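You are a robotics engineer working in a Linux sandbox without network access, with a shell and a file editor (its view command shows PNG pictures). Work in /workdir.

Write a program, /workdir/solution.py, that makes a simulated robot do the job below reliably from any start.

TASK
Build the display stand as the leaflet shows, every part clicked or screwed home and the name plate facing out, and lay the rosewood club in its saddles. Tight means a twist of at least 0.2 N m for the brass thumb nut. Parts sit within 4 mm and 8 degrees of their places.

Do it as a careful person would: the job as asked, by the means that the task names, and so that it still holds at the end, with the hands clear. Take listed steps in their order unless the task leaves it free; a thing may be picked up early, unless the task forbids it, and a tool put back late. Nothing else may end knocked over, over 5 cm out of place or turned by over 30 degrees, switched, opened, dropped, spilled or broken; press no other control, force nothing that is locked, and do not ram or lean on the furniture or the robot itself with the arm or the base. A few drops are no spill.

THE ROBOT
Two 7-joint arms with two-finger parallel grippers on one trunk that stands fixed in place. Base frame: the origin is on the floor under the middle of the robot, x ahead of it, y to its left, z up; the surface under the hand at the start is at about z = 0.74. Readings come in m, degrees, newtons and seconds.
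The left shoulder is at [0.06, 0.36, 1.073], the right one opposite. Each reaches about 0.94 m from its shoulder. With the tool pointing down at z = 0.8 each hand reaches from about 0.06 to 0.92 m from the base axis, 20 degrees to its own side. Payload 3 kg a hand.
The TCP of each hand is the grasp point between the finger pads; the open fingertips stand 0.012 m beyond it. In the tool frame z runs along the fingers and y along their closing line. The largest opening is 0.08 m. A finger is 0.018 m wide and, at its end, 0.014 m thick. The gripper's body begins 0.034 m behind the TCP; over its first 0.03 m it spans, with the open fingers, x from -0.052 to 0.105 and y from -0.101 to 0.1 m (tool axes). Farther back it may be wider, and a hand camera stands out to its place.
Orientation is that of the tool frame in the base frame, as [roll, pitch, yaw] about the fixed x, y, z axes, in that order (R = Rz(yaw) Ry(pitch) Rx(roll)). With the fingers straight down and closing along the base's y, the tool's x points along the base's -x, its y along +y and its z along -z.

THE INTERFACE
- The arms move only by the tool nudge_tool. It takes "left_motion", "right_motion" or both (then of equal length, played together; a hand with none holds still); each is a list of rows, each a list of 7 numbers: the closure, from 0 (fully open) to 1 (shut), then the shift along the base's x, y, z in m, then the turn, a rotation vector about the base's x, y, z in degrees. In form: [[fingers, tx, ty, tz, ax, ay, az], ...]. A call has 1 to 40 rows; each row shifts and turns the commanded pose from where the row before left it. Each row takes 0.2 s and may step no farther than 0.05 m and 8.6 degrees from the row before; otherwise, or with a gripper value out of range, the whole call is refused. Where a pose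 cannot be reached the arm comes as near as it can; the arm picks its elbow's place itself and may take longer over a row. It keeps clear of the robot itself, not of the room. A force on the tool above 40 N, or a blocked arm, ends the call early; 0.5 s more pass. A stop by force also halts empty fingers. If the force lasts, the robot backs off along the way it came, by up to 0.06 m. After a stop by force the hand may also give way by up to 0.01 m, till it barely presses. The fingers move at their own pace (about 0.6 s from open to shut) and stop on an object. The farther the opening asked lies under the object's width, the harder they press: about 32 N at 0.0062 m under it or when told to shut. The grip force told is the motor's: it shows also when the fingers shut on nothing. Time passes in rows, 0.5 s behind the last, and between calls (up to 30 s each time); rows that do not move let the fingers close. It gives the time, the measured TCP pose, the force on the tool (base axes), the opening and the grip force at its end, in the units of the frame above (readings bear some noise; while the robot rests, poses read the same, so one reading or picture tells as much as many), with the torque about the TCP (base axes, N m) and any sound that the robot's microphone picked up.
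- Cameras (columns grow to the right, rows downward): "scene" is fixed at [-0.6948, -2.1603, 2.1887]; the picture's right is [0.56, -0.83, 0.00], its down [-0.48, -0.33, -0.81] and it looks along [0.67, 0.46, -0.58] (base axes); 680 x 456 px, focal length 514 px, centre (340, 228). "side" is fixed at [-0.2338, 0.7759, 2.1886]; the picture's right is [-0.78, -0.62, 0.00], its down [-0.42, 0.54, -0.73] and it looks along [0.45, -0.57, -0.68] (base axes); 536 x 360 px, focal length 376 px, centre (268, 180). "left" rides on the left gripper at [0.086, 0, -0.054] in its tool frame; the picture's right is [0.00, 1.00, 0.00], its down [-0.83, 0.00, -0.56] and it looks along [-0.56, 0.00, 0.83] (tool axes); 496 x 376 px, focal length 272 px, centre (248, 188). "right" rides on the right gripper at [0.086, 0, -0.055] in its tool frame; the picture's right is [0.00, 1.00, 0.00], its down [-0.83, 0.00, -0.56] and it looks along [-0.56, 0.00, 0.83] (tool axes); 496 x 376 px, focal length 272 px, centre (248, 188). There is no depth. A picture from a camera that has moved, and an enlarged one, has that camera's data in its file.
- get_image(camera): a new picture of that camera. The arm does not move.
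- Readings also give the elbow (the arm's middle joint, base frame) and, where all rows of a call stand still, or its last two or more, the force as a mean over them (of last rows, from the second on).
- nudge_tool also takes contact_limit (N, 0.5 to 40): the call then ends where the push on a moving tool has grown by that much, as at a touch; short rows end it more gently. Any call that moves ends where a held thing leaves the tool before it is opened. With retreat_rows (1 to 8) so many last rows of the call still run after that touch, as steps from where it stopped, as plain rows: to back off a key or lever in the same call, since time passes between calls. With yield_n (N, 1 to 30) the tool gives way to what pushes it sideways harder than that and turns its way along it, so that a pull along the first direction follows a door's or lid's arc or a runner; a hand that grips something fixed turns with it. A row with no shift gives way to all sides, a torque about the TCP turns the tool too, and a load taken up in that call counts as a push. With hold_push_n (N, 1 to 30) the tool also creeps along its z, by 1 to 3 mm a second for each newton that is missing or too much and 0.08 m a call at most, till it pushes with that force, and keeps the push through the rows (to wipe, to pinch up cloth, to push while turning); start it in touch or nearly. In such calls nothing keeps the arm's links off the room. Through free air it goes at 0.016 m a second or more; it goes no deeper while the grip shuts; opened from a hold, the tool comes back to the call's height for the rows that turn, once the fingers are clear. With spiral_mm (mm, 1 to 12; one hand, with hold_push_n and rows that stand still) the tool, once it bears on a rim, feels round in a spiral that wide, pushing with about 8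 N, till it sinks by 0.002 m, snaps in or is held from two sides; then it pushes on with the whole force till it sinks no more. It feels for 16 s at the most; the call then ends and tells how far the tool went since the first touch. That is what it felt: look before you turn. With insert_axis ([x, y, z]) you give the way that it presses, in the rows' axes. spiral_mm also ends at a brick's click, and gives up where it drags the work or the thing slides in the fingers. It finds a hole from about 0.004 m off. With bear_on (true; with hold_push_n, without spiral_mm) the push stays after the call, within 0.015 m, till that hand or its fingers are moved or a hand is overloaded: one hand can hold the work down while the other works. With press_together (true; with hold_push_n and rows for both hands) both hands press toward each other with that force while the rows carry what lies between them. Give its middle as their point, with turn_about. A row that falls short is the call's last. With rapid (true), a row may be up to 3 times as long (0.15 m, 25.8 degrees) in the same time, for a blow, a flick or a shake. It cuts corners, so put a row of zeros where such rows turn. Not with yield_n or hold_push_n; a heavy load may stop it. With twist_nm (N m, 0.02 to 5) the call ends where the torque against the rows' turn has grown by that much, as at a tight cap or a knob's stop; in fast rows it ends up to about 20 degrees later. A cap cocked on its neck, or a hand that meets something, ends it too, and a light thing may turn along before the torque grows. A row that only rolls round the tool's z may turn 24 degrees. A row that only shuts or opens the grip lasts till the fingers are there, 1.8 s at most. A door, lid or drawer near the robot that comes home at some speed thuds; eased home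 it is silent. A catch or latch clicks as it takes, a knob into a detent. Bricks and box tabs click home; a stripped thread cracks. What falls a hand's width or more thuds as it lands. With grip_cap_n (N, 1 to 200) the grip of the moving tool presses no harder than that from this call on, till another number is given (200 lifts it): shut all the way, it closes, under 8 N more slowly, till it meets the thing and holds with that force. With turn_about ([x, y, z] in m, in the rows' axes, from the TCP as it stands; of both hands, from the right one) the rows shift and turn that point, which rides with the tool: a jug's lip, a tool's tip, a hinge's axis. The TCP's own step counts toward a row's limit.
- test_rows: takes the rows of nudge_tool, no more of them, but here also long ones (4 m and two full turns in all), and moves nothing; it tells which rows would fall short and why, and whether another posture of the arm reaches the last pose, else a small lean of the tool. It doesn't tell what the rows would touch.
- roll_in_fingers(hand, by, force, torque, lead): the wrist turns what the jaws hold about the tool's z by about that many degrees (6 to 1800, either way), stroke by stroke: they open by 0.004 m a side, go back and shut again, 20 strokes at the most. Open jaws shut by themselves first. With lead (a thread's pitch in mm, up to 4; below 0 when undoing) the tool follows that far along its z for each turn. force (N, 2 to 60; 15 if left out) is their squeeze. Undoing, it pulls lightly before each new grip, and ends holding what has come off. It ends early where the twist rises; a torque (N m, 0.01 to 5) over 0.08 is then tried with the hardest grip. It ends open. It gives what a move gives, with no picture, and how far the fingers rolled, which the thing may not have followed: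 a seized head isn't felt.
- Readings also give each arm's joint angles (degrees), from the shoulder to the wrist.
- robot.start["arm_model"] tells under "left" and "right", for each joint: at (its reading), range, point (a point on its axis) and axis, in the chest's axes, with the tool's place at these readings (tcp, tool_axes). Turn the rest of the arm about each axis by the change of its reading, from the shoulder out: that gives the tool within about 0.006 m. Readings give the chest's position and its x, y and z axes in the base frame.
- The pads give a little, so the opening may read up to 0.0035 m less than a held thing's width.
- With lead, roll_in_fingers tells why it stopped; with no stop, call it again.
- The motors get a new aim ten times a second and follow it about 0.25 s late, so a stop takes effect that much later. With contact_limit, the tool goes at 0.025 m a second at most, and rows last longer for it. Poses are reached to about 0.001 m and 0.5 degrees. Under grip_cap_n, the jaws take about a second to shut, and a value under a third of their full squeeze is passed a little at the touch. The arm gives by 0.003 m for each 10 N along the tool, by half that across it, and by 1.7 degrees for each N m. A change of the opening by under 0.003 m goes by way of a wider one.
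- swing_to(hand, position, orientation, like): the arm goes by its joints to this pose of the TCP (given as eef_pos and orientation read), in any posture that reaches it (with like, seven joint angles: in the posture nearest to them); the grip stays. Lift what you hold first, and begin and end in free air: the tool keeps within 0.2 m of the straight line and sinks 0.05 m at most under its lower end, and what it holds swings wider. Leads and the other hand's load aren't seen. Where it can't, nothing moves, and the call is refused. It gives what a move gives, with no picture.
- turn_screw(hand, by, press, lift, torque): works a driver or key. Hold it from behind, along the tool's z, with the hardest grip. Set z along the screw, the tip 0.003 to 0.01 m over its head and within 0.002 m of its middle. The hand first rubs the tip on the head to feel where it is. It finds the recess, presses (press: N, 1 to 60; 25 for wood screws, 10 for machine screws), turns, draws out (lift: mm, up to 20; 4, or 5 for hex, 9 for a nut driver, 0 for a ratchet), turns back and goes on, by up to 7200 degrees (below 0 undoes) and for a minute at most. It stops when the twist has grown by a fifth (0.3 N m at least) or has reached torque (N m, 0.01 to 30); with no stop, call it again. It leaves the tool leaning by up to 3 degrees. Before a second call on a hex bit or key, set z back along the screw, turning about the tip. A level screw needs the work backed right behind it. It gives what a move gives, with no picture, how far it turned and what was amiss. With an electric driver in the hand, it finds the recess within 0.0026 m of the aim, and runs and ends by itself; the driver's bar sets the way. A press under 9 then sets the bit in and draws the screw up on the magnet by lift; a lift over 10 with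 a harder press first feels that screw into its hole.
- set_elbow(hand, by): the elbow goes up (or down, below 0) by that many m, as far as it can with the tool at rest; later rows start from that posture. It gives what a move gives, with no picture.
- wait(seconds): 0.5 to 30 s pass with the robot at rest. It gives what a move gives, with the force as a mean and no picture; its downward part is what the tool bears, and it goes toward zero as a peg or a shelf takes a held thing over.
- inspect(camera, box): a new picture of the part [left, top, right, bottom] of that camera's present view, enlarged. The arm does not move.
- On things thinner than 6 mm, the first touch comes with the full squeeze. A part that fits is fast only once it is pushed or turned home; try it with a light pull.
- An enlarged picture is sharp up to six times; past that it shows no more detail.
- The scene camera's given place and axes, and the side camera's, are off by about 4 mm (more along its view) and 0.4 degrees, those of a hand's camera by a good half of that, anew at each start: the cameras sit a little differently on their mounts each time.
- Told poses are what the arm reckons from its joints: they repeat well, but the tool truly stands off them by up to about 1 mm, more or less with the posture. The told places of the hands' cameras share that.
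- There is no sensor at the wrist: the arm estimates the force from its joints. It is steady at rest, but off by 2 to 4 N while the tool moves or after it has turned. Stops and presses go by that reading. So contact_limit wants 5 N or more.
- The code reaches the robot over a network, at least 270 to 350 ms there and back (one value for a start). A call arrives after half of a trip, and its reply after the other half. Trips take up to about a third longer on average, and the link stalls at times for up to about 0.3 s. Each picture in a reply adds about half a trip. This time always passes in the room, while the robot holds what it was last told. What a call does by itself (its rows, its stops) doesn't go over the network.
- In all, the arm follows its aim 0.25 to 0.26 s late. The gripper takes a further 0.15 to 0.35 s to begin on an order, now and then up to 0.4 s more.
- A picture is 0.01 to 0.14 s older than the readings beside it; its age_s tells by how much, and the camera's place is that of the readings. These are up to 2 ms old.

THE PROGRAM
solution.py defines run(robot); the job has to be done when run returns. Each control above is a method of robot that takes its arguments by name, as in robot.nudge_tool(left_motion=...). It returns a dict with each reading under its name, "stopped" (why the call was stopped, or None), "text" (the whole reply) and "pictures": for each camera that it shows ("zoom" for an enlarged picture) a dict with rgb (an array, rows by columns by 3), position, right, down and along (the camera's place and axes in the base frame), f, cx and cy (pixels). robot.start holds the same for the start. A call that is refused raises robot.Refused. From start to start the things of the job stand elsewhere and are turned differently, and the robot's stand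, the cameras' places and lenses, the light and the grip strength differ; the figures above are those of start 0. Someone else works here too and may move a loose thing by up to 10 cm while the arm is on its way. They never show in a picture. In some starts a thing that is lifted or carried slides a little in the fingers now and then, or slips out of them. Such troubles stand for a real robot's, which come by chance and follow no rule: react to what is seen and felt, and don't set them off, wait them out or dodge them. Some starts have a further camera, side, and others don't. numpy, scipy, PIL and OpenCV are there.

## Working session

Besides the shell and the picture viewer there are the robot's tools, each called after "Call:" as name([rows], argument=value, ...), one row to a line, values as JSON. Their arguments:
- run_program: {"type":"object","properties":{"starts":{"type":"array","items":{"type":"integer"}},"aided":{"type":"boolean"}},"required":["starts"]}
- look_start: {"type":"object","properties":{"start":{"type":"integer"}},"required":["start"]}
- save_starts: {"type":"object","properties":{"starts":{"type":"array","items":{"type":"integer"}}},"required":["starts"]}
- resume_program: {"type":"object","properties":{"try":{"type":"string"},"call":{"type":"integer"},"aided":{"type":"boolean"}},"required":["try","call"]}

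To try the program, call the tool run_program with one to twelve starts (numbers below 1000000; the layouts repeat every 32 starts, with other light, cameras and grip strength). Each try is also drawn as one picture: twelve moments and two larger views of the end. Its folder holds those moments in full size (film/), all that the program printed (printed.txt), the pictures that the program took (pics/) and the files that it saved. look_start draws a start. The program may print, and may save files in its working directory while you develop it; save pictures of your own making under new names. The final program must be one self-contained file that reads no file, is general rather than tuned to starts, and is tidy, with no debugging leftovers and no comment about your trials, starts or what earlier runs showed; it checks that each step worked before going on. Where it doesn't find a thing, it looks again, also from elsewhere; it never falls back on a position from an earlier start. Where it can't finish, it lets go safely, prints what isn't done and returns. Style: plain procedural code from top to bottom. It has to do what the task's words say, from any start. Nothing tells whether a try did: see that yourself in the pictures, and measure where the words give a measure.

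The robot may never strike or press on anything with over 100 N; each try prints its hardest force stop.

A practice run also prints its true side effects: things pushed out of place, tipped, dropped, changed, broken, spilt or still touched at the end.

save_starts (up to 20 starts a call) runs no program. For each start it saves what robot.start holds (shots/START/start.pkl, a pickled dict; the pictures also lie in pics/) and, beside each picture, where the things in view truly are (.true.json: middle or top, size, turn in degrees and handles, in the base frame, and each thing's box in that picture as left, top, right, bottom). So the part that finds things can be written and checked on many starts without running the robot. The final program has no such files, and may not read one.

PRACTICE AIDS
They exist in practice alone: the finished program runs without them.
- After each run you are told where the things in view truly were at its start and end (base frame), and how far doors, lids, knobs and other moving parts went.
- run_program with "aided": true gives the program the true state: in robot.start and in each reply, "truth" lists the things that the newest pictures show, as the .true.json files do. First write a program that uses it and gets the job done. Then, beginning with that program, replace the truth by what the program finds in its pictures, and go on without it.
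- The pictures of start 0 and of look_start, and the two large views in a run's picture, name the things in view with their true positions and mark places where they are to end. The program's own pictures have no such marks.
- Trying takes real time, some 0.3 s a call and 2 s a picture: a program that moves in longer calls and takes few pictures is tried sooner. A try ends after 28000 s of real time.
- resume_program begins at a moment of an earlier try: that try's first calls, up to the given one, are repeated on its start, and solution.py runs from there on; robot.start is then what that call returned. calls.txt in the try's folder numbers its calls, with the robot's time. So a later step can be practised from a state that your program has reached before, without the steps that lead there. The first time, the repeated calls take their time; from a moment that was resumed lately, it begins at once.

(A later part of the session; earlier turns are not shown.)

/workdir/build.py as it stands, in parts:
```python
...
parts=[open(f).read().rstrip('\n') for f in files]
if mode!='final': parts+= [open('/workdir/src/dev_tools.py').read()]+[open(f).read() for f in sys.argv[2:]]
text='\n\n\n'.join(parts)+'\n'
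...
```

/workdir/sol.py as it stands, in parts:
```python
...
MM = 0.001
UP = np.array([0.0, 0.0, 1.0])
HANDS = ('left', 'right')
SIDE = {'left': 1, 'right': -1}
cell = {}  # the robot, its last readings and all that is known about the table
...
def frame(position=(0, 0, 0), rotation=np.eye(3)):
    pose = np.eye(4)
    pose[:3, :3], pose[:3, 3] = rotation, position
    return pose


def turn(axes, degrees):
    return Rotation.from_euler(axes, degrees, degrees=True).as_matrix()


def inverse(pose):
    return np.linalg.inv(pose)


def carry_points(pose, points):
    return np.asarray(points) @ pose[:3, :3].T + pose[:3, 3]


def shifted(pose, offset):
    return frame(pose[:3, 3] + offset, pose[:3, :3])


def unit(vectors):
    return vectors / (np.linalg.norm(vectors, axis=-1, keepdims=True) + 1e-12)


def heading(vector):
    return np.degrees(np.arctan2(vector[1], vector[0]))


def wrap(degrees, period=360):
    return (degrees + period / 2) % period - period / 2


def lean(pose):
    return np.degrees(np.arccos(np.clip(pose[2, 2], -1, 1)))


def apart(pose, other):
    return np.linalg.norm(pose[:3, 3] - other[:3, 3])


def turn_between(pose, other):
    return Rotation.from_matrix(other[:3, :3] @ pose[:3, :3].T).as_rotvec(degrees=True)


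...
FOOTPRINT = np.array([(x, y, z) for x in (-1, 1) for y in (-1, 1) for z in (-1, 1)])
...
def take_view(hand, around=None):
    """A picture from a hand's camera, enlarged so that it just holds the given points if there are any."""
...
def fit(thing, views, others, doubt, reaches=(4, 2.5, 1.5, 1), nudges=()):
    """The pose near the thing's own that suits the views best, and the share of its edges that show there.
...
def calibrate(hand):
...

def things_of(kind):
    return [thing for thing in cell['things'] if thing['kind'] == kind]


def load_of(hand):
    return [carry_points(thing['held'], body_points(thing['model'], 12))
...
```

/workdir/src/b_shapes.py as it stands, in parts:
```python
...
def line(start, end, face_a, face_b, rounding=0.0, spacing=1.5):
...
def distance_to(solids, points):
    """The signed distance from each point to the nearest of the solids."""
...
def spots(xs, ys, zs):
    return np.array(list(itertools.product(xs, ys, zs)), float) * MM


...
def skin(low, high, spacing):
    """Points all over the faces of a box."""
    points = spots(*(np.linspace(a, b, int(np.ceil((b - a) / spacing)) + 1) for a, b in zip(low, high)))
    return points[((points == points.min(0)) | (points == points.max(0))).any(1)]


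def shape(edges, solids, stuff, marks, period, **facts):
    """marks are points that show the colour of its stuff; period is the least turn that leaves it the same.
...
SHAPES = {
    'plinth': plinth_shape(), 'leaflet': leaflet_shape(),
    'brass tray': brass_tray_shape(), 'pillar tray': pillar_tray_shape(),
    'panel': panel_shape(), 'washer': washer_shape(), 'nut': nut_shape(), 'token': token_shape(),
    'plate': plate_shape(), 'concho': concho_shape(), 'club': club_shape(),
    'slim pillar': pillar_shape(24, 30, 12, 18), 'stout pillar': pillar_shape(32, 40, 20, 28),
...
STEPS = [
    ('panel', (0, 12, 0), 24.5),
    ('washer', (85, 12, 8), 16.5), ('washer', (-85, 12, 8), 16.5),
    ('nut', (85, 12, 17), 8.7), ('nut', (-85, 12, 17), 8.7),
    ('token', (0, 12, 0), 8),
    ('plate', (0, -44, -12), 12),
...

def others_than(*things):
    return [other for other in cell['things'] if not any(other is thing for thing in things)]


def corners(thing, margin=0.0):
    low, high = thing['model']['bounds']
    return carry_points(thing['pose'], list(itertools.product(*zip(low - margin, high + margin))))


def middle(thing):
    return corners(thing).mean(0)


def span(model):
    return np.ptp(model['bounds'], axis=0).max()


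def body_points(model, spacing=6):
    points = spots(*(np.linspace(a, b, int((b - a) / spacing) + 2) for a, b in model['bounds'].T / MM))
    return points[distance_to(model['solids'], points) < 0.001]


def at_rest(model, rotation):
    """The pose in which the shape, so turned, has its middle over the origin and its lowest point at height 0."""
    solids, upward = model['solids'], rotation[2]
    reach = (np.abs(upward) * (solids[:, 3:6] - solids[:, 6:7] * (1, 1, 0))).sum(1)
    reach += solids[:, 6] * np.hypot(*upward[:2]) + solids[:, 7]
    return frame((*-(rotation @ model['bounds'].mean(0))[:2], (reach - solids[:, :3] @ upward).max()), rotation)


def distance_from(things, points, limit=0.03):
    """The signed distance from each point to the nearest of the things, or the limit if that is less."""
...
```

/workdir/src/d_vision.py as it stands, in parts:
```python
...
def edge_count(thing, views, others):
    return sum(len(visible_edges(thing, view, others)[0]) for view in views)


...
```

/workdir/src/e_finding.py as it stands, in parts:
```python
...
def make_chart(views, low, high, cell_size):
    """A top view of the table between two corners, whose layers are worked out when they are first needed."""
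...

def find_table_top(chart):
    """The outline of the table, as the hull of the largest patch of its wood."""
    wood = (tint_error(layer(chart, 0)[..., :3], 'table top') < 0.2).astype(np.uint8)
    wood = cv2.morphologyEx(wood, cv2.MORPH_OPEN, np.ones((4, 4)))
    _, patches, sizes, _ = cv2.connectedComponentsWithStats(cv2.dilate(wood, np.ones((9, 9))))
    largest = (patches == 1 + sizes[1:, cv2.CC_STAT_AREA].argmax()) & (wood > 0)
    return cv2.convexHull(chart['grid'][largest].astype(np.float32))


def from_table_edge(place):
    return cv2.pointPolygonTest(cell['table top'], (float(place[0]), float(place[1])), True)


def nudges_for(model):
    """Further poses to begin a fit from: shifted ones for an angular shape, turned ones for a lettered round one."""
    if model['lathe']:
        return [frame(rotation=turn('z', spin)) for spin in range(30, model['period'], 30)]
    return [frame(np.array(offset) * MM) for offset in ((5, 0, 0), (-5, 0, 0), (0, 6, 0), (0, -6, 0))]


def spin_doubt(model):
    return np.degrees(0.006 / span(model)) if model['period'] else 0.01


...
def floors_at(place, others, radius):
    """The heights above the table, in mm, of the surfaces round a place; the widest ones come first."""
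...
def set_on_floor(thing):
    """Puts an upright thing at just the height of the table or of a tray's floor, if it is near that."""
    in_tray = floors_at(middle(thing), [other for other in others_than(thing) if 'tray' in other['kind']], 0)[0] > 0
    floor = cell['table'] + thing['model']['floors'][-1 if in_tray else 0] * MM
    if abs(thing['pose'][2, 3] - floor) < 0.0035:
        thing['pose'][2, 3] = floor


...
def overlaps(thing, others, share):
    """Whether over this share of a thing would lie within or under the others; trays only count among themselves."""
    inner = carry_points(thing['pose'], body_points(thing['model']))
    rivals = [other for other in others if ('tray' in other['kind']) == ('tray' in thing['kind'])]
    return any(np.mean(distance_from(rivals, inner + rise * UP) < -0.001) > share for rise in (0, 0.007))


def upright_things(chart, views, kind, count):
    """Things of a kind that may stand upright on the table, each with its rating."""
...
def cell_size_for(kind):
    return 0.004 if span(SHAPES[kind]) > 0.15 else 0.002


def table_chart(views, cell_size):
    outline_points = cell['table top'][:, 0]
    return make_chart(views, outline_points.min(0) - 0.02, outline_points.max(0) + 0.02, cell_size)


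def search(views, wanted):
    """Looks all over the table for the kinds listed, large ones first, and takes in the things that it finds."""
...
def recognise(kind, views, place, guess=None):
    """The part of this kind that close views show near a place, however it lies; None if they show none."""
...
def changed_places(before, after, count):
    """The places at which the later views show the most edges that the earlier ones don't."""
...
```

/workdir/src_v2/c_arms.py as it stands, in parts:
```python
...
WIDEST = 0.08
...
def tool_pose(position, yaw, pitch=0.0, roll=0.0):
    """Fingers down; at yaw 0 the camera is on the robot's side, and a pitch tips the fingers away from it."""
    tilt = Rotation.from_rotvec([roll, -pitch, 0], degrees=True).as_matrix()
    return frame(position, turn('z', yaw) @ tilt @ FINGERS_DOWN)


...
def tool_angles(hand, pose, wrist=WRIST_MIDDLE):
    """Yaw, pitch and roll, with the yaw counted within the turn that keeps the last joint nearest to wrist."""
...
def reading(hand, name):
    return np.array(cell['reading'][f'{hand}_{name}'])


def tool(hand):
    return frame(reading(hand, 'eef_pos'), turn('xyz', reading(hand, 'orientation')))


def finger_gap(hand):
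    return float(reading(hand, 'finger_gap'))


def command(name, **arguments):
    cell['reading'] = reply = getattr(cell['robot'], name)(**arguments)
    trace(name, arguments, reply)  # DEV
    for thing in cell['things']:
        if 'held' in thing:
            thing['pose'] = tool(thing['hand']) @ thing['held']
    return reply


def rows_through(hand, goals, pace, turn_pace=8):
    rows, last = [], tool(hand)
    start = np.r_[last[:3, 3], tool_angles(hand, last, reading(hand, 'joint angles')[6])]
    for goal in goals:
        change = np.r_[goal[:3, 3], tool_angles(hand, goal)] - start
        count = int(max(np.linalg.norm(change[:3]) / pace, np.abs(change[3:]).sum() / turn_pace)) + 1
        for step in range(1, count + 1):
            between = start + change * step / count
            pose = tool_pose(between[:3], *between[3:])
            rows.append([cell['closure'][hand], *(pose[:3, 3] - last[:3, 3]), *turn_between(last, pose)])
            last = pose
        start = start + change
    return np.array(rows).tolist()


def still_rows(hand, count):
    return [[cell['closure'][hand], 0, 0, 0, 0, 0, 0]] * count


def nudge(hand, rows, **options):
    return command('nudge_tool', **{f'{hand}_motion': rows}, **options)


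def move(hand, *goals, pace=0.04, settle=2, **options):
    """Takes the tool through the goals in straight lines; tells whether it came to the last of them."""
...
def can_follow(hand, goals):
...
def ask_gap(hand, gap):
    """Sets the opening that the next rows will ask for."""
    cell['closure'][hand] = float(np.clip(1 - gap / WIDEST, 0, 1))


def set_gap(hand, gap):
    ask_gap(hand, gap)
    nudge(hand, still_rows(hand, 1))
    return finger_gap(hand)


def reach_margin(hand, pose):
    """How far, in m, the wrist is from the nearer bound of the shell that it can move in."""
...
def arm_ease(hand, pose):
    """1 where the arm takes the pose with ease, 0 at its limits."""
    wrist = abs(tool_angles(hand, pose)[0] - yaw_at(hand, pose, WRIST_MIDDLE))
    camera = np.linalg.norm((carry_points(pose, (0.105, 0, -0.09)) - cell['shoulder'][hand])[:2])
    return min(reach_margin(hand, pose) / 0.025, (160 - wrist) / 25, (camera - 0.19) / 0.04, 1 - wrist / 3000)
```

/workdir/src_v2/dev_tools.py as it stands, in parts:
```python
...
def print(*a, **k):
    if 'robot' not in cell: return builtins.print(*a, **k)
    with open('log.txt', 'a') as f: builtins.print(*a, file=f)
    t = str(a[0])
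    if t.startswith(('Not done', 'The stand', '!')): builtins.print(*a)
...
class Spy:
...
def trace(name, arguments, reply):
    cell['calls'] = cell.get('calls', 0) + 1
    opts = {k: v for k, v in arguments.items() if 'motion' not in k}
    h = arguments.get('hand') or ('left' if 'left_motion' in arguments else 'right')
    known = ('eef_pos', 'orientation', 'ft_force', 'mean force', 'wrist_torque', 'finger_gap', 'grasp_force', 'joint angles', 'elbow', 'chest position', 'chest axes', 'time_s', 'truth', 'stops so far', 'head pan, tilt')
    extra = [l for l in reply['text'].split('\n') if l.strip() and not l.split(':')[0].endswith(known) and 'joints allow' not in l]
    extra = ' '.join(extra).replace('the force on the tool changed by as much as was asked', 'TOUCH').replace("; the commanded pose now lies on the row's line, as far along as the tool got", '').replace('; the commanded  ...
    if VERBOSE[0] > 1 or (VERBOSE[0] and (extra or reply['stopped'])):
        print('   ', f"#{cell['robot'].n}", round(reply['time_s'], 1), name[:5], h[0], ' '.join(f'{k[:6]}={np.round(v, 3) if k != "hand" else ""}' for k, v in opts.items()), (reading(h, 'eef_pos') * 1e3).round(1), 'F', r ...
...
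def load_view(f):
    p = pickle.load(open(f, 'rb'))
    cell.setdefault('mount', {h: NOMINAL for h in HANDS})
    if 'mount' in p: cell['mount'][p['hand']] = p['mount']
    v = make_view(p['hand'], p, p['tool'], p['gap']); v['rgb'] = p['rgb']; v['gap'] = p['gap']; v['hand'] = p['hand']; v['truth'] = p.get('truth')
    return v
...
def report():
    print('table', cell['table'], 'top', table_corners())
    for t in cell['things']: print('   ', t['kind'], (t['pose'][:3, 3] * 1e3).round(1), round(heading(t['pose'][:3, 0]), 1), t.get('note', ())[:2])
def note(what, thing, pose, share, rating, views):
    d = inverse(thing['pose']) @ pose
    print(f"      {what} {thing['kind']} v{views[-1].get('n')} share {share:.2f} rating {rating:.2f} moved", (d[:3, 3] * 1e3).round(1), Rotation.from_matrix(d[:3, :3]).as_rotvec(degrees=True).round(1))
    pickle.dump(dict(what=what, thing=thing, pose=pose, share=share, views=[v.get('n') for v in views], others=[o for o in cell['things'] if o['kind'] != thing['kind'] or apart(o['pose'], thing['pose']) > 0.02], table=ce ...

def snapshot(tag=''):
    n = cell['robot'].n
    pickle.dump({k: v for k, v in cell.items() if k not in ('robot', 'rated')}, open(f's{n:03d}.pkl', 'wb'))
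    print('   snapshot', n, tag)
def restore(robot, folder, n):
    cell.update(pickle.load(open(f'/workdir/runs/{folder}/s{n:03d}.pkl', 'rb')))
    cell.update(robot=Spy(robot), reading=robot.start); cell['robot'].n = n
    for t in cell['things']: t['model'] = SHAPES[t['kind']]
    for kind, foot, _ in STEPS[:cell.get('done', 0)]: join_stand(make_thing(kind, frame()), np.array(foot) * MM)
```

```bash
cd /workdir && cat > src/f_planning.py <<'E'
# ---------------------------------------------------------------- planning grips and ways

# Boxes round a finger (from its pad outward) and round the rest of the hand: two corners and a spacing, in mm.
FINGER_BOXES = [((-9, 0, -8), (9, 14.5, 12), 4), ((-10, 7, -20), (10, 22, -8), 6), ((-12, 8, -34), (12, 29, -20), 6)]
BODY_BOXES = [((-32, -101, -70), (32, 101, -34), 9), ((-52, -18, -70), (105, 18, -34), 9),
              ((-55, -100, -130), (105, 100, -100), 30), ((-60, -60, -300), (60, 60, -130), 40)]
FINGER, HAND_BODY = (np.vstack([skin(*box) for box in boxes]) for boxes in (FINGER_BOXES, BODY_BOXES))
SLACK = 0.009  # how much wider than a part the fingers open
DETOUR = 0.4  # the cost of setting a part down on the way


def other_hand(hand):
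    return HANDS[1 - HANDS.index(hand)]


def finger_points(gap):
    finger = FINGER + (0, gap / 2, 0)
    return np.vstack([finger, finger * (1, -1, 1)])


def hand_points(gap):
    return np.vstack([finger_points(gap), HAND_BODY])


def hand_as_thing(pose, gap):
    boxes = [np.array(box[:2]) for box in BODY_BOXES]
    boxes += [(np.array(box[:2]) + (0, gap / 2 / MM, 0)) * (1, side, 1) for box in FINGER_BOXES for side in (-1, 1)]
    solids = [np.r_[box.mean(0), np.ptp(box, axis=0) / 2, 0, 0] * MM for box in boxes]
    return dict(kind='hand', model=shape([np.zeros((0, 13))], solids, None, None, 360), pose=pose)


def room_for(points, obstacles):
    """1 where the points have room all round, though they may be just above a floor; 0 where they touch."""
    sunk = min(distance_from(obstacles, points, 0.001).min(), points[:, 2].min() - cell['table'])
    return min((sunk + 0.002) / 0.001, distance_from(obstacles, points + 0.006 * UP, 0.006).min() / 0.006)


def raised(pose, load=()):
    """The pose from which the hand and its load (points in the tool frame) pass over all but the leaflet."""
    standing = [thing for thing in cell['things'] if thing['kind'] != 'leaflet' and 'held' not in thing]
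    ceiling = max([corners(thing)[:, 2].max() for thing in standing] + [cell['table'] + 0.08])
    lowest = carry_points(pose, np.vstack([hand_points(0.04), *load]))[:, 2].min()
    return shifted(pose, max(ceiling + 0.018 - lowest, 0) * UP)


def make_grip(model, pose, width, cost):
    """A grip: the tool's pose in the part's frame, the part's width there, and the part as the tool's load."""
    if 'body' not in model:
        model['body'] = body_points(model, max(8, span(model) / MM / 20))
    return dict(pose=pose, width=width * MM, load=carry_points(inverse(pose), model['body']), cost=cost)


def grips(part):
    """The ways to hold a part so that it can be put in its seat, plain ones first."""
    model, found = part['model'], []
    tilts = [(pitch, 0) for pitch in range(-50, 51, 10)]
    tilts += list(itertools.product((-20, 0, 20), (-16, -8, 8, 16))) if part['kind'] == 'club' else []
    for (rank, handle), (yaw, width), (pitch, roll) in itertools.product(
            enumerate(model['handles']), model['widths'].items(), tilts):
        pose = tool_pose(np.array(handle) * MM, yaw, pitch, roll)
        tips = carry_points(pose, finger_points(width * MM + SLACK))
        pose = shifted(pose, (pose[2, 3] - 0.012 - tips[:, 2].min()) * UP)
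        found.append(make_grip(model, pose, width, (pitch / 42) ** 2 + (roll / 25) ** 2 + 0.06 * rank))
    return sorted(found, key=lambda grip: grip['cost'])


def was_refused(hand, place):
    return any(hand == other and apart(place, pose) < 0.006 and np.linalg.norm(turn_between(place, pose)) < 8
               for other, pose in cell['refused'])


def best_stance(hand, grip, pose, period, obstacles):
    """Of the turns that leave a part at this pose the same, the one that suits the grip best, with its rating."""
    options = []
    for spin in range(0, 360, period or 15):
        turned = pose @ frame(rotation=turn('z', spin))
        place = turned @ grip['pose']
        ease = min(1.6 - 3 * abs(place[2, 1]), (-place[2, 2] - 0.1) / 0.3)
        if ease > 0 and reach_margin(hand, place) > 0 and not was_refused(hand, place):
            options.append((min(ease, arm_ease(hand, place)), turned))
    best = 0, None
    for ease, turned in sorted(options, key=lambda option: -option[0]):
        if ease > best[0]:
            place = turned @ grip['pose']
            room = room_for(carry_points(place, hand_points(grip['width'] + SLACK)), obstacles)
            rating = min(ease, room, arm_ease(hand, raised(place, [grip['load']])) if room > best[0] else 0)
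            best = max(best, (rating, turned), key=lambda entry: entry[0])
    return best


def obstacles_for(part, pose):
    return [thing for thing in others_than(part) if distance_from([thing], pose[None, :3, 3], 0.3)[0] < 0.27]


def stances(part, pose, choice, period, only=None):
    """For each hand and each of the grips that can hold the part at this pose: the cost, and the pose turned to suit."""
    obstacles, found = obstacles_for(part, pose), {}
    for (number, grip), hand in itertools.product(enumerate(choice), HANDS):
        if only is None or (hand, number) in only:
            rating, turned = best_stance(hand, grip, pose, period, obstacles)
            if rating > 0:
                found[hand, number] = dict(cost=2 * (1 - rating) ** 2 + grip['cost'] / 2, pose=turned, grip=grip)
    return found


def best_move(part, sources, targets):
    """A plan: the part, the hand and its grip, the part's poses before and after, and how it is to rest meanwhile."""
    plans = [dict(part=part, hand=key[0], grip=sources[key]['grip'], source=sources[key]['pose'], rest=np.eye(3),
                  target=targets[key]['pose'], cost=sources[key]['cost'] + targets[key]['cost'])
             for key in sources if key in targets]
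    return min(plans, key=lambda plan: plan['cost'], default=dict(cost=np.inf))


def free_spots(part, count, rest):
    """Poses on the bare table where the part, turned by rest and any yaw, could wait; those in easy reach first."""
    low, high = cell['table top'][:, 0].min(0), cell['table top'][:, 0].max(0)
    places = spots(*(np.arange(a, b, 7) for a, b in zip(low / MM, high / MM)), (cell['table'] / MM + 6,))
    from_edge = np.array([from_table_edge(place) for place in places])
    reach = [np.linalg.norm(places[:, :2] - cell['shoulder'][hand][:2], axis=1) for hand in HANDS]
    merit = np.minimum(distance_from(others_than(part), places, 0.07), 1.3 * from_edge)
    merit -= np.maximum(np.maximum(*reach) - 0.72, 0) / 3 + np.maximum(0.36 - np.minimum(*reach), 0) / 3
    body, resting = body_points(part['model'], 8), at_rest(part['model'], rest)
    for _ in range(count):
        place = places[merit.argmax()]
        merit[np.linalg.norm(places - place, axis=1) < 0.05] = -np.inf
        for yaw in range(0, 360 if lean(resting) > 1 else part['model']['period'] or 1, 45):
            pose = frame((*place[:2], cell['table']), turn('z', yaw)) @ resting
            points = carry_points(pose, body)
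            if distance_from(others_than(part), points).min() > 0.008 and min(map(from_table_edge, points[::3])) > 0.004:
                yield pose


def resting_places(part, hand, grip, rest, least):
    """The free spots at which the hand can put the part down with at least this rating."""
    period = 360 if lean(frame(rotation=rest)) > 1 else part['model']['period']
    for spot in free_spots(part, 16, rest):
        rating, pose = best_stance(hand, grip, spot, period, obstacles_for(part, spot))
        if rating > least:
            yield pose


def choose_plan(parts, seat):
    """The best way to bring one of the parts to the seat, or else to a spot from where it can go there."""
    best = dict(cost=np.inf)
    for part in parts:
        choice, period = grips(part), part['model']['period']
        sources, targets = stances(part, part['pose'], choice, period), stances(part, seat, choice, period)
        for target in targets.values():
            target['cost'] += target['grip']['cost'] + 3 * (part['kind'] == 'nut' and target['grip']['cost'] > 0)
        best = min(best, dict(best_move(part, sources, targets), aim='seat'), key=lambda plan: plan['cost'])
        least = sum(min((stance['cost'] for stance in end.values()), default=np.inf) for end in (sources, targets))
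        for spot in free_spots(part, 14, np.eye(3)):
            if best['cost'] <= least + DETOUR + 0.1:
                break
            between = stances(part, spot, choice, period, sources.keys() | targets.keys())
            first = best_move(part, sources, between)
            cost = first['cost'] + DETOUR + best_move(part, between, targets)['cost']
            best = min(best, dict(first, aim='table', cost=cost), key=lambda plan: plan['cost'])
    return best if best['cost'] < np.inf else None


def loose_grips(part):
    """Grips from all sides for a part that has fallen over, or lies too close to something."""
    model, upward, found = part['model'], part['pose'][2, :3], []
    level = heading(upward) if model['lathe'] else 0
    yaws = dict.fromkeys(range(0, 180, 30), model['widths'][0]) if model['lathe'] else model['widths']
    clamps = [(turn('z', level + yaw)[:, 1], width) for yaw, width in yaws.items() if yaw < 180]
    thickness = np.ptp(model['bounds'][:, 2]) / MM
    for (across, width), waist in itertools.product(clamps + [(UP, thickness)] * (thickness < 45), model['waists']):
        if abs(across @ upward) > 0.45:
            continue
        down = unit(across * (across @ upward) - upward)
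        for side, pitch, back in itertools.product((-1, 1), range(-60, 61, 10), (0, 4, 8)):
            rotation = np.transpose([np.cross(side * across, down), side * across, down]) @ turn('y', pitch)
            grip = make_grip(model, frame((waist - back * rotation[:, 2]) * MM, rotation), width,
                             (pitch / 60) ** 2 + (back / 14) ** 2)
            if distance_to(model['solids'], carry_points(grip['pose'], HAND_BODY[HAND_BODY[:, 2] > -0.035])).min() > 0.003:
                found.append(grip)
    return found


def toppling_plans(part, hand, grip):
    """Ways to turn the part about the fingers' closing line and put it down so that it falls back on its foot."""
    across, points = grip['pose'][:3, 1], carry_points(grip['pose'], hand_points(grip['width'] + SLACK))
    for residual in range(-part['model']['steady'], part['model']['steady'] + 1, 10) if abs(across[2]) < 0.1 else ():
        rest = Rotation.from_rotvec(across * residual, degrees=True).as_matrix()
        place = at_rest(part['model'], rest)
        if carry_points(place, points)[:, 2].min() > 0.001 and (place @ grip['pose'])[2, 2] < -0.25:
            yield dict(rest=rest, cost=(residual / 40) ** 2 + 1 + (place @ grip['pose'])[2, 2])


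def taking_grips(part, grip):
    """The grips by which the other hand can take the part from this one, to stand it upright."""
    giver = hand_as_thing(grip['pose'], grip['width'] + SLACK)
    for other in grips(part):
        for spin in range(0, 360, part['model']['period'] or 30) if other['cost'] < 0.6 else ():
            pose = frame(rotation=turn('z', spin)) @ other['pose']
            if pose[:3, 2] @ grip['pose'][:3, 2] < 0.1:
                points = carry_points(pose, hand_points(other['width'] + SLACK))
                if all(distance_from([giver], points - back * pose[:3, 2], 0.01).min() > 0.004 for back in (0, 0.015)):
                    yield make_grip(part['model'], pose, other['width'] / MM, other['cost'])


def meeting_pose(part, giver, given, taken):
    """A pose of the part in the air before the robot at which both hands hold it with ease, or None."""
    between = unit(taken['pose'][:3, 2] - given['pose'][:3, 2])
    aligned = Rotation.align_vectors([(0, SIDE[giver], 0)], [between])[0].as_matrix()
    best = 0.4, None
    for angle in range(0, 360, 15):
        rotation = turn('y', angle) @ aligned
        pose = frame((0.42, 0, cell['table'] + 0.3) - rotation @ part['model']['bounds'].mean(0), rotation)
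        tools = [(giver, pose @ given['pose']), (other_hand(giver), pose @ taken['pose'])]
        if not any(was_refused(*entry) for entry in tools):
            rating = min(min(arm_ease(hand, place), 0.8) - place[2, 2] for hand, place in tools)
            best = max(best, (rating, pose), key=lambda entry: entry[0])
    return best[1]


def righting_plan(part):
    """A way to stand a fallen part up: by turning the wrist, or with the other hand, or first to move it clear."""
    found = stances(part, part['pose'], loose_grips(part), 360)
    picks = [dict(stance, part=part, hand=hand, source=part['pose'], rest=part['pose'][:3, :3], aim='table')
             for (hand, _), stance in sorted(found.items(), key=lambda entry: entry[1]['cost'])]
    topples = [dict(pick, rest=plan['rest'], cost=pick['cost'] + plan['cost'])
               for pick in picks for plan in toppling_plans(part, pick['hand'], pick['grip'])]
    for plan in sorted(topples, key=lambda plan: plan['cost'])[:12]:
        for target in resting_places(part, plan['hand'], plan['grip'], plan['rest'], 0.5):
            return dict(plan, target=target)
    for pick in picks[:150] if lean(part['pose']) > 60 else ():
        for taken in itertools.islice(taking_grips(part, pick['grip']), 6):
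            target = meeting_pose(part, pick['hand'], pick['grip'], taken)
            if target is not None:
                return dict(pick, aim='other hand', target=target, taken=taken)
    for pick in picks[:12]:
        for target in resting_places(part, pick['hand'], pick['grip'], pick['rest'], 0.3):
            return dict(pick, target=target)
    return None


def route(hand, start, goal, load=()):
    """The poses by which the tool goes up from start and across to above goal, round the leaflet and its shoulder."""
    ends = raised(start, load), raised(goal, load)
    first, last = (np.r_[pose[:3, 3], tool_angles(hand, pose)] for pose in ends)
    points, leaflets = np.vstack([hand_points(WIDEST)[::5], *load]), things_of('leaflet')
    best = -np.inf, None
    for share, radius in [(0.5, None), *itertools.product((0.5, 0.2, 0.8), (0.55, 0.45, 0.38))]:
        via = first + (last - first) * share
        if radius:
            via[:2] = cell['shoulder'][hand][:2] + radius * unit(via[:2] - cell['shoulder'][hand][:2])
        stops = np.vstack([np.linspace(first, via, 7), np.linspace(via, last, 7)])
        path = [tool_pose(stop[:3], *stop[3:]) for stop in stops]
        rating = min(min(arm_ease(hand, pose) + 0.3, distance_from(leaflets, carry_points(pose, points)).min() / 0.03)
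                     for pose in path)
        if rating > best[0] + 0.05:
            best = rating, [path[7]] if radius else []
        if rating > 0.95:
            break
    return [ends[0], *best[1], ends[1]]


def vantage_poses(place, size):
    """A hand, and poses from which its camera sees a thing of this size at a place from three different sides."""
    options = {hand: [] for hand in HANDS}
    for yaw, (back, pitch) in itertools.product(range(0, 360, 20), ((-0.05, -25), (0.01, 0), (0.07, 15), (0.15, 35))):
        away = np.array([-back, 0, 0.11]) * max(1, size / 0.17)
        pose = raised(tool_pose(place + turn('z', yaw) @ away, yaw, pitch))
        eye = carry_points(pose, cell['mount']['left'][:3, 3])
        sight_line = np.linspace(place + 0.015 * UP, eye, 30)[2:]
        if (distance_from(cell['things'], sight_line, 0.001).min() > 0
                and distance_from(things_of('leaflet'), carry_points(pose, hand_points(WIDEST)[::3])).min() > 0.02):
            for hand in HANDS:
                options[hand] += [(pose, unit(eye - place))] * (arm_ease(hand, pose) > 0.8)
    hand = max(HANDS, key=lambda hand: len(options[hand]))
    trios = itertools.combinations(options[hand][::len(options[hand]) // 30 + 1], min(3, len(options[hand])))
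    best = max(trios, key=lambda trio: min((-a[1] @ b[1] for a, b in itertools.combinations(trio, 2)), default=0)
               + 0.35 * sum(min(ray[2], 0.8) for _, ray in trio))
    return hand, sorted((pose for pose, _ in best), key=lambda pose: tool_angles(hand, pose)[0])
E
python - <<'E'
p='/workdir/src/b_shapes.py'; s=open(p).read()
s=s.replace('''def others_than(''','''def things_of(kind):
    return [thing for thing in cell['things'] if thing['kind'] == kind]


def others_than(''')
open(p,'w').write(s)
E
cat > src/g_looking.py <<'E'
# ---------------------------------------------------------------- getting about, and looking

FIXTURES = ['plinth', 'leaflet', 'brass tray', 'pillar tray']
NEAR_ROWS = (0.42, -22), (0.56, -15)


def load_of(hand):
    return [carry_points(thing['held'], body_points(thing['model'], 12))
            for thing in cell['things'] if 'held' in thing and thing['hand'] == hand]


def park(hand):
    """Takes an arm out of the other's way, and brings its elbow back on top."""
    rest = tool_pose((0.36, 0.6 * SIDE[hand], 1.02), 0)
    if apart(tool(hand), rest) > 0.02:
        move(hand, *route(hand, tool(hand), rest, load_of(hand)), pace=0.049, settle=0)
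    if np.abs(reading(hand, 'joint angles')[[2, 4]]).max() > 25 or apart(tool(hand), rest) > 0.02:
        try:
            command('swing_to', hand=hand, position=rest[:3, 3].tolist(), orientation=[180, 0, 180],
                    like=[-39, -15, 0, 140, 0, 55, -39])
        except cell['robot'].Refused:
            print('    refused swing')  # DEV
            move(hand, rest)


def travel(hand, goal):
    """Takes the tool to above the goal, gently if it carries something."""
    park(other_hand(hand))
    load = load_of(hand)
    return move(hand, *route(hand, tool(hand), goal, load), pace=0.025 if load else 0.04)


def lookouts(rows):
    """The hands and poses from which the table is surveyed, for rows of x and pitch."""
    return [(hand, tool_pose((x, y * SIDE[hand], cell['table'] + 0.23), 0, pitch)) for hand in HANDS
            for number, (x, pitch) in enumerate(rows) for y in (0.54, 0.32, 0.1)[::1 - 2 * (number % 2)]]


def tour(stops):
    views = []
    for hand, pose in stops:
        if not load_of(hand):
            ask_gap(hand, WIDEST)
        travel(hand, pose)
        views.append(dict(take_view(hand), stop=(hand, pose)))
    return views


def find_plinth(views):
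    """Finds the table's outline and the plinth in the views, or else in further ones; tells whether it has."""
    for rows in ((0.62, 0),), ((0.5, -5), (0.62, -15)), None:
        cell['table top'] = find_table_top(views)
        if search(views, ['plinth']):
            cell['stand'] = things_of('plinth')[0]
            return True
        if rows:
            views += tour(lookouts(rows))
    return False


def survey():
    """Sets up both cameras and finds all things of the job; tells whether the plinth was among them."""
    for hand in HANDS:
        park(hand)
    cell['overview'] = views = []
    for hand in HANDS:
        stops = [stop for stop in lookouts(NEAR_ROWS) if stop[0] == hand]
        for _, pose in stops[1:4]:
            travel(hand, pose)
            if calibrate(hand) > 0.8:
                break
        views += tour(stops)
    if not find_plinth(views):
        return False
    views += tour(lookouts([(min(cell['stand']['pose'][0, 3] + 0.11, 0.76), -5)])[::-1])
    cell['table top'] = find_table_top(views)
    search(views, FIXTURES[1:] + [kind for kind, _, _ in STEPS])
    cell['table'] += np.median([min(thing['pose'][2, 3] - cell['table'] - np.array(thing['model']['floors']) * MM, key=abs)
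                                for thing in cell['things']])
    for thing in cell['things']:
        set_on_floor(thing)
    report()  # DEV
    return True


def survey_again():
    """Goes round the lookouts once more, and takes note where a large thing has been moved; gives the views."""
    views = tour(sorted((view['stop'] for view in cell['overview']), key=lambda stop: stop[0]))
    for kind in FIXTURES + ['club']:
        known = [thing for thing in things_of(kind) if 'held' not in thing]
        rest, cell['things'] = cell['things'], others_than(*known)
        found = search(views, [kind]) if known or kind in FIXTURES else []
        cell['things'] = rest + found * (not known)
        for thing, fresh in zip(known, found):
            print('    again', kind, (fresh['pose'] - thing['pose'])[:3, 3] * 1e3, fresh['note'][:2])  # DEV
            if np.abs(corners(fresh)[:, :2] - carry_points(thing['pose'], bare_corners(kind))[:, :2]).max() > 0.004:
                thing['pose'] = fresh['pose']
                set_on_floor(thing)
    return views


def examine(kind, place, guess=None):
    """Looks at a place from three sides, and takes in a part of this kind that lies there; gives it or None."""
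    model, views = SHAPES[kind], []
    place = np.r_[place[:2], cell['table'] + floors_at(place, cell['things'], 0)[0] * MM + 0.01]
    hand, poses = vantage_poses(place, span(model))
    for pose in poses:
        ask_gap(hand, WIDEST)
        travel(hand, pose)
        around = place + FOOTPRINT * (span(model) * 0.6 + 0.025) * (1, 1, 0.4)
        views.append(take_view(hand, around))
    part = recognise(kind, views, place, guess) if views else None
    print('! examine', kind, place[:2], part and (part['pose'][:3, 3], round(lean(part['pose']))))  # DEV
    if part:
        cell['things'].append(part)
    return part


def look_for(kind):
    """Surveys the table for a part that has gone astray, and examines the likely places; tells whether it is found."""
    views = survey_again()
    changed, seen = changed_places(cell['overview'], views, 8), []
    for more in None, ((0.36, -10), (0.66, 10)):
        views += tour(lookouts(more)) if more else []
        rated = upright_things(table_chart(views, cell_size_for(kind)), views, kind, 8)
        rated = sorted((entry for entry in rated if not overlaps(entry[1], cell['things'], 0.3)), key=lambda entry: -entry[0])
        likely = [middle(thing) for rating, thing in rated if rating > 0.6]
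        for place in likely + changed + [middle(thing) for _, thing in rated[:4]]:
            if all(np.linalg.norm((place - other)[:2]) > 0.015 for other in seen):
                seen.append(place)
                if examine(kind, place):
                    return True
    return False


def find_again(part, place, guess=None):
    """Gives up what is known of a part's pose and looks for it, first at this place."""
    cell['things'] = others_than(part)
    found = examine(part['kind'], place, guess)
    if not found:
        look_for(part['kind'])
    return found


def still_there(hand, part):
    """Takes a close picture of a part at rest and corrects its pose; tells whether it is in the picture."""
    model, views = part['model'], [take_view(hand, corners(part, 0.012))]
    doubt, nudges = (4, 4, 0.3, 0.01, 0.01, spin_doubt(model)), nudges_for(model)
    if lean(part['pose']) > 1 or part['kind'] == 'club':
        doubt, nudges = (1, 1, 1, 0.5, 0.5, spin_doubt(model) / 4), []
    pose, share = fit(part, views, others_than(part), doubt, (5, 3, 1.5, 1), nudges)
    note('look', part, pose, share, share, views)  # DEV
    if share > 0.45:
        part['pose'] = pose
    return share > (0.2 if 'faint' in part else 0.45)


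def sight_stand(views):
    """Corrects the pose of the stand; tells whether it is in the pictures."""
    stand = cell['stand']
    if edge_count(stand, views, others_than(stand)) < 150:
        return True
    level = frame((*stand['pose'][:2, 3], cell['table'] + 0.024), turn('z', heading(stand['pose'][:3, 0])))
    doubt, reaches = (5, 5, 0.7, 0.2, 0.2, 1.5), (7, 4, 2.5, 1.5, 1)
    pose, share = fit(dict(stand, pose=level), views, others_than(stand), doubt, reaches)
    note('stand', stand, pose, share, share, views)  # DEV
    if share > 0.3:
        stand['pose'] = pose
    return share > 0.3


def sight_held(part, view, hidden_behind=()):
    """Corrects the pose of a part in the fingers, where it may have slid down or swung about their closing line."""
    grasp, others, spin = tool(part['hand']), others_than(part) + list(hidden_behind), spin_doubt(part['model'])
    along = 0.3 if part['kind'] == 'club' else 2
    pose, share = fit(part, [view], others, (along, 2, 0.7, 1, 1, min(spin, 1)), (4, 2.5, 1.5, 1, 0.7))
    slides = [inverse(part['pose']) @ shifted(grasp, -slide * MM * UP) @ frame(rotation=turn('y', swing)) @ part['held']
              for slide, swing in itertools.product((0, 3, 6, 9), (0, -6, 6, -12, 12))]
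    slid, better = fit(part, [view], others, (along, 2, 2, 3, 3, min(spin, 3)), (3, 2, 1.2, 0.7), slides * (share < 0.7))
    if better > share + 0.12:
        print('! SLID', part['kind'], round(share, 2), round(better, 2))  # DEV
        pose, share = slid, better
    note('held', part, pose, share, share, [view])  # DEV
    if share > 0.25:
        part['pose'], part['held'] = pose, inverse(grasp) @ pose
E
python - <<'E'
p='/workdir/src/g_looking.py'; s=open(p).read()
s=s.replace('''            if np.abs(corners(fresh)[:, :2] - carry_points(thing['pose'], bare_corners(kind))[:, :2]).max() > 0.004:
''','''            if apart(thing['pose'], fresh['pose']) > 0.004 or abs(turn_between(thing['pose'], fresh['pose'])[2]) > 1:
''')
open(p,'w').write(s)
p='/workdir/src/e_finding.py'; s=open(p).read()
s=s.replace('''def find_table_top(chart):
    """The outline of the table, as the hull of the largest patch of its wood."""
''','''def find_table_top(views):
    """The outline of the table, as the hull of the largest patch of its wood."""
    chart = make_chart(views, (0.1, -1), (1.3, 1), 0.004)
''')
open(p,'w').write(s)
E
cat > src/h_steps.py <<'E'
# ---------------------------------------------------------------- handling the parts

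LEAD = 0.0015  # how far a nut goes down its stud in one turn


def holds(hand, width):
    return max(width - 0.007, 0.002) < finger_gap(hand) < width + 0.004


def clear_of(hand, part, pose):
    """The tool's pose, drawn back upward till the fingertips are just above the part."""
    away = unit(UP - pose[:3, 1] * pose[2, 1])
    tips = carry_points(pose, finger_points(finger_gap(hand)))[:, 2].min()
    top = min(corners(part)[:, 2].max(), pose[2, 3] + 0.025)
    return shifted(pose, max(top + 0.006 - tips, 0.012) * away)


def backed_off(pose, distance):
    return shifted(pose, -distance * pose[:3, 2])


def refuse(hand, place):
    cell['refused'].append((hand, place))
    return False


def can_carry_out(plan):
    """Tests the arms' whole ways, and bars the stance where one would fall short."""
    hand, grip = plan['hand'], plan['grip']
    source, target = plan['source'] @ grip['pose'], plan['target'] @ grip['pose']
    way = route(hand, tool(hand), source) + [source]
    if not can_follow(hand, way):
        return refuse(hand, source)
    if not can_follow(hand, way + route(hand, source, target, [grip['load']]) + [target]):
        return refuse(hand, target)
    if plan['aim'] != 'other hand':
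        return True
    taker, place = other_hand(hand), plan['target'] @ plan['taken']['pose']
    return can_follow(taker, route(taker, tool(taker), backed_off(place, 0.14)) + [place]) or refuse(taker, place)


def workable_plan(kind, seat):
    for attempt in range(25):
        plans = itertools.chain([choose_plan(things_of(kind), seat)], map(righting_plan, things_of(kind)))
        plan = next(filter(None, plans), None)
        if plan is None:
            return None
        park(other_hand(plan['hand']))
        if np.abs(reading(plan['hand'], 'joint angles')[2]) > 45 or attempt == 3 or plan['aim'] == 'other hand':
            park(plan['hand'])
        if can_carry_out(plan):
            return plan
    return None


def in_hand(plan):
    """Tells whether the part is still held, and goes looking for it if it has slipped out."""
    hand, part = plan['hand'], plan['part']
    if 'held' in part and not holds(hand, plan['grip']['width']):
        print('! SLIPPED', part['kind'], cell['robot'].n, tool(hand)[:3, 3], finger_gap(hand))  # DEV
        del part['held']
        set_gap(hand, plan['grip']['width'] + SLACK)
        find_again(part, middle(part))
    return 'held' in part


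def pick_up(plan):
    """Looks at the part from afar and from close by, grips it and lifts it; tells whether it is in the hand."""
    hand, part, grip = plan['hand'], plan['part'], plan['grip']
    spin, planned = inverse(part['pose']) @ plan['source'], plan['source'] @ grip['pose']
    ask_gap(hand, grip['width'] + SLACK)
    if not travel(hand, planned):
        return refuse(hand, planned)
    for close in (False, True):
        if not still_there(hand, part):
            found = find_again(part, middle(part), part['pose'])
            if found and 'examined' in part and apart(found['pose'], part['pose']) < 0.002:
                found['faint'] = True
            return False
        place = part['pose'] @ spin @ grip['pose']
        if apart(place, planned) > 0.005 or np.linalg.norm(turn_between(place, planned)) > 12:
            return False
        if not close and not move(hand, clear_of(hand, part, place), pace=0.005, contact_limit=8):
            return refuse(hand, planned)
    move(hand, place, pace=0.003, contact_limit=6)
    if apart(tool(hand), place) > 0.0025:
        move(hand, clear_of(hand, part, tool(hand)), pace=0.005)
        return refuse(hand, planned)
    set_gap(hand, 0)
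    if not holds(hand, grip['width']):
        set_gap(hand, max(finger_gap(hand), grip['width']) + SLACK)
        move(hand, clear_of(hand, part, tool(hand)), pace=0.005)
        find_again(part, middle(part))
        return refuse(hand, planned)
    part.update(hand=hand, held=inverse(tool(hand)) @ part['pose'] @ spin)
    move(hand, shifted(tool(hand), 0.025 * UP), pace=0.008, settle=0)
    return in_hand(plan)


def carry_to(plan, pose):
    """Carries the part to above a pose; tells whether it has come there."""
    for _ in range(2):
        arrived = travel(plan['hand'], pose @ inverse(plan['part']['held']))
        if not in_hand(plan) or arrived:
            break
    return arrived and 'held' in plan['part']


def let_go(plan):
    hand, part = plan['hand'], plan['part']
    del part['held']
    set_gap(hand, plan['grip']['width'] + SLACK)
    move(hand, clear_of(hand, part, tool(hand)), pace=0.008)


def lower(hand, goal):
    """Lowers the tool gently till it meets something; gives its height above the goal."""
    move(hand, shifted(goal, -0.004 * UP), pace=0.002, settle=0, contact_limit=6)
    return tool(hand)[2, 3] - goal[2, 3]


def set_aside(plan):
    """Puts the part down on the table: where the plan has it wait, or else where there is room, or where it was."""
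    hand, part = plan['hand'], plan['part']
    elsewhere = itertools.islice(resting_places(part, hand, plan['grip'], plan['rest'], 0), 0, 40, 8)
    for spot in itertools.chain([plan['target']] * (plan['aim'] == 'table'), elsewhere, [plan['source']]):
        if carry_to(plan, spot):
            sight_held(part, take_view(hand, corners(part, 0.012)))
            goal = spot @ inverse(part['held'])
            move(hand, shifted(goal, 0.01 * UP), pace=0.005, contact_limit=6)
            if lower(hand, goal) < 0.006 and in_hand(plan):
                let_go(plan)
                if lean(part['pose']) > 4:
                    find_again(part, middle(part))
                else:
                    part['pose'] = frame((*part['pose'][:2, 3], spot[2, 3]), turn('z', heading(part['pose'][:3, 0])))
        if not in_hand(plan):
            return


def hand_over(plan):
    """Holds the part out to the other hand, which takes it by its top and stands it on the table."""
    giver, taker, part, grip = plan['hand'], other_hand(plan['hand']), plan['part'], plan['taken']
    sight_held(part, take_view(giver, corners(part, 0.012)))
    if not carry_to(plan, plan['target']):
        return
    ask_gap(taker, grip['width'] + SLACK)
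    arrived = move(taker, *route(taker, tool(taker), backed_off(part['pose'] @ grip['pose'], 0.14)))
    for distance in 0.08, 0.04, 0:
        arrived = arrived and holds(giver, plan['grip']['width'])
        if arrived:
            fingers = hand_as_thing(tool(giver), finger_gap(giver))
            sight_held(part, take_view(taker, corners(part, 0.012)), [fingers])
            arrived = move(taker, backed_off(part['pose'] @ grip['pose'], distance), pace=0.005, contact_limit=7)
    if arrived and set_gap(taker, 0) and holds(taker, grip['width']):
        part.update(hand=taker, held=inverse(tool(taker)) @ part['pose'])
        plan.update(hand=taker, grip=grip, rest=np.eye(3))
    else:
        refuse(giver, plan['source'] @ plan['grip']['pose'])
    free = other_hand(plan['hand'])
    set_gap(free, max(finger_gap(free), cell['opening'][free]) + SLACK)
    move(free, backed_off(tool(free), 0.13), pace=0.01)


def turned_about(pose, point, degrees):
    return frame(point, turn('z', degrees)) @ frame(-point) @ pose


def screw_tight(plan, home):
    """Runs the nut down its stud to its home, stroke by stroke; tells whether it has come down there."""
    hand, part, width = plan['hand'], plan['part'], plan['grip']['width']
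    first, axis, obstacles = tool(hand), part['pose'][:3, 3], others_than(part)
    height = part['pose'][2, 3] - home[2, 3]

    def pose_at(angle, sink):
        return shifted(turned_about(first, axis, angle), -min(sink, height) * UP)

    def is_free(angle):
        pose = pose_at(angle, height)
        room = room_for(carry_points(pose, hand_points(width + SLACK)), obstacles)
        return arm_ease(hand, pose) > 0.5 * arm_ease(hand, first) and room > 0.3

    def stroke(start, end, sink, further, **options):
        count = abs(end - start) // 7 + 2
        poses = map(pose_at, np.linspace(start, end, count)[1:], np.linspace(sink, sink + further, count)[1:])
        return move(hand, *poses, **options)

    ahead, behind = (max([0, *itertools.takewhile(lambda step: is_free(way * step), range(10, 101, 10))]) for way in (-1, 1))
    print('    strokes', ahead, behind, round(height * 1e3, 1))  # DEV
    ahead, sink, gain = -ahead, 0, (ahead + behind) / 360 * LEAD
    if not gain:
        return False
    stroke(0, behind, 0, 0, grip_cap_n=22)
    for attempt in range(3):
        for _ in range(int(((height if attempt == 0 else 0.002) + 2 * LEAD) / gain) + 1):
            stroke(behind, ahead, sink, gain, settle=1)
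            sink += gain
            set_gap(hand, width + 0.007)
            stroke(ahead, behind, sink, 0)
            set_gap(hand, 0)
            if not in_hand(plan):
                return False
        nudge(hand, still_rows(hand, 4), grip_cap_n=200)
        stroke(behind, behind - 6, sink, 0)
        print('    last twist', reading(hand, 'wrist_torque'), reading(hand, 'grasp_force'))  # DEV
        set_gap(hand, width + 0.007)
        views = [take_view(hand, corners(part, 0.012))]
        pose, share = fit(dict(part, pose=home), views, obstacles, (0.4, 0.4, 4, 0.01, 0.01, 0.01), (4, 2.5, 1.5, 1),
                          [frame(rise * MM * UP) for rise in (3, 6, 9)])
        note('screwed', dict(part, pose=home), pose, share, share, views)  # DEV
        set_gap(hand, 0)
        if share < 0.3 or pose[2, 3] - home[2, 3] < 0.0015:
            return True
    return False


def push_home(plan, goal):
    """Lowers the part into its seat, feels for the hole if it meets the rim, and presses; tells whether it is in."""
    hand, model, since = plan['hand'], plan['part']['model'], cell['clicks']
    height = lower(hand, goal)
    print('    lowered', ((tool(hand) - goal)[:3, 3] * 1e3).round(1))  # DEV
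    if plan['part']['kind'] == 'club':
        return height < 0.007
    if height > 0.003:
        nudge(hand, still_rows(hand, 3), hold_push_n=8, spiral_mm=3, insert_axis=[0, 0, -1])
    for force in 14, 25:
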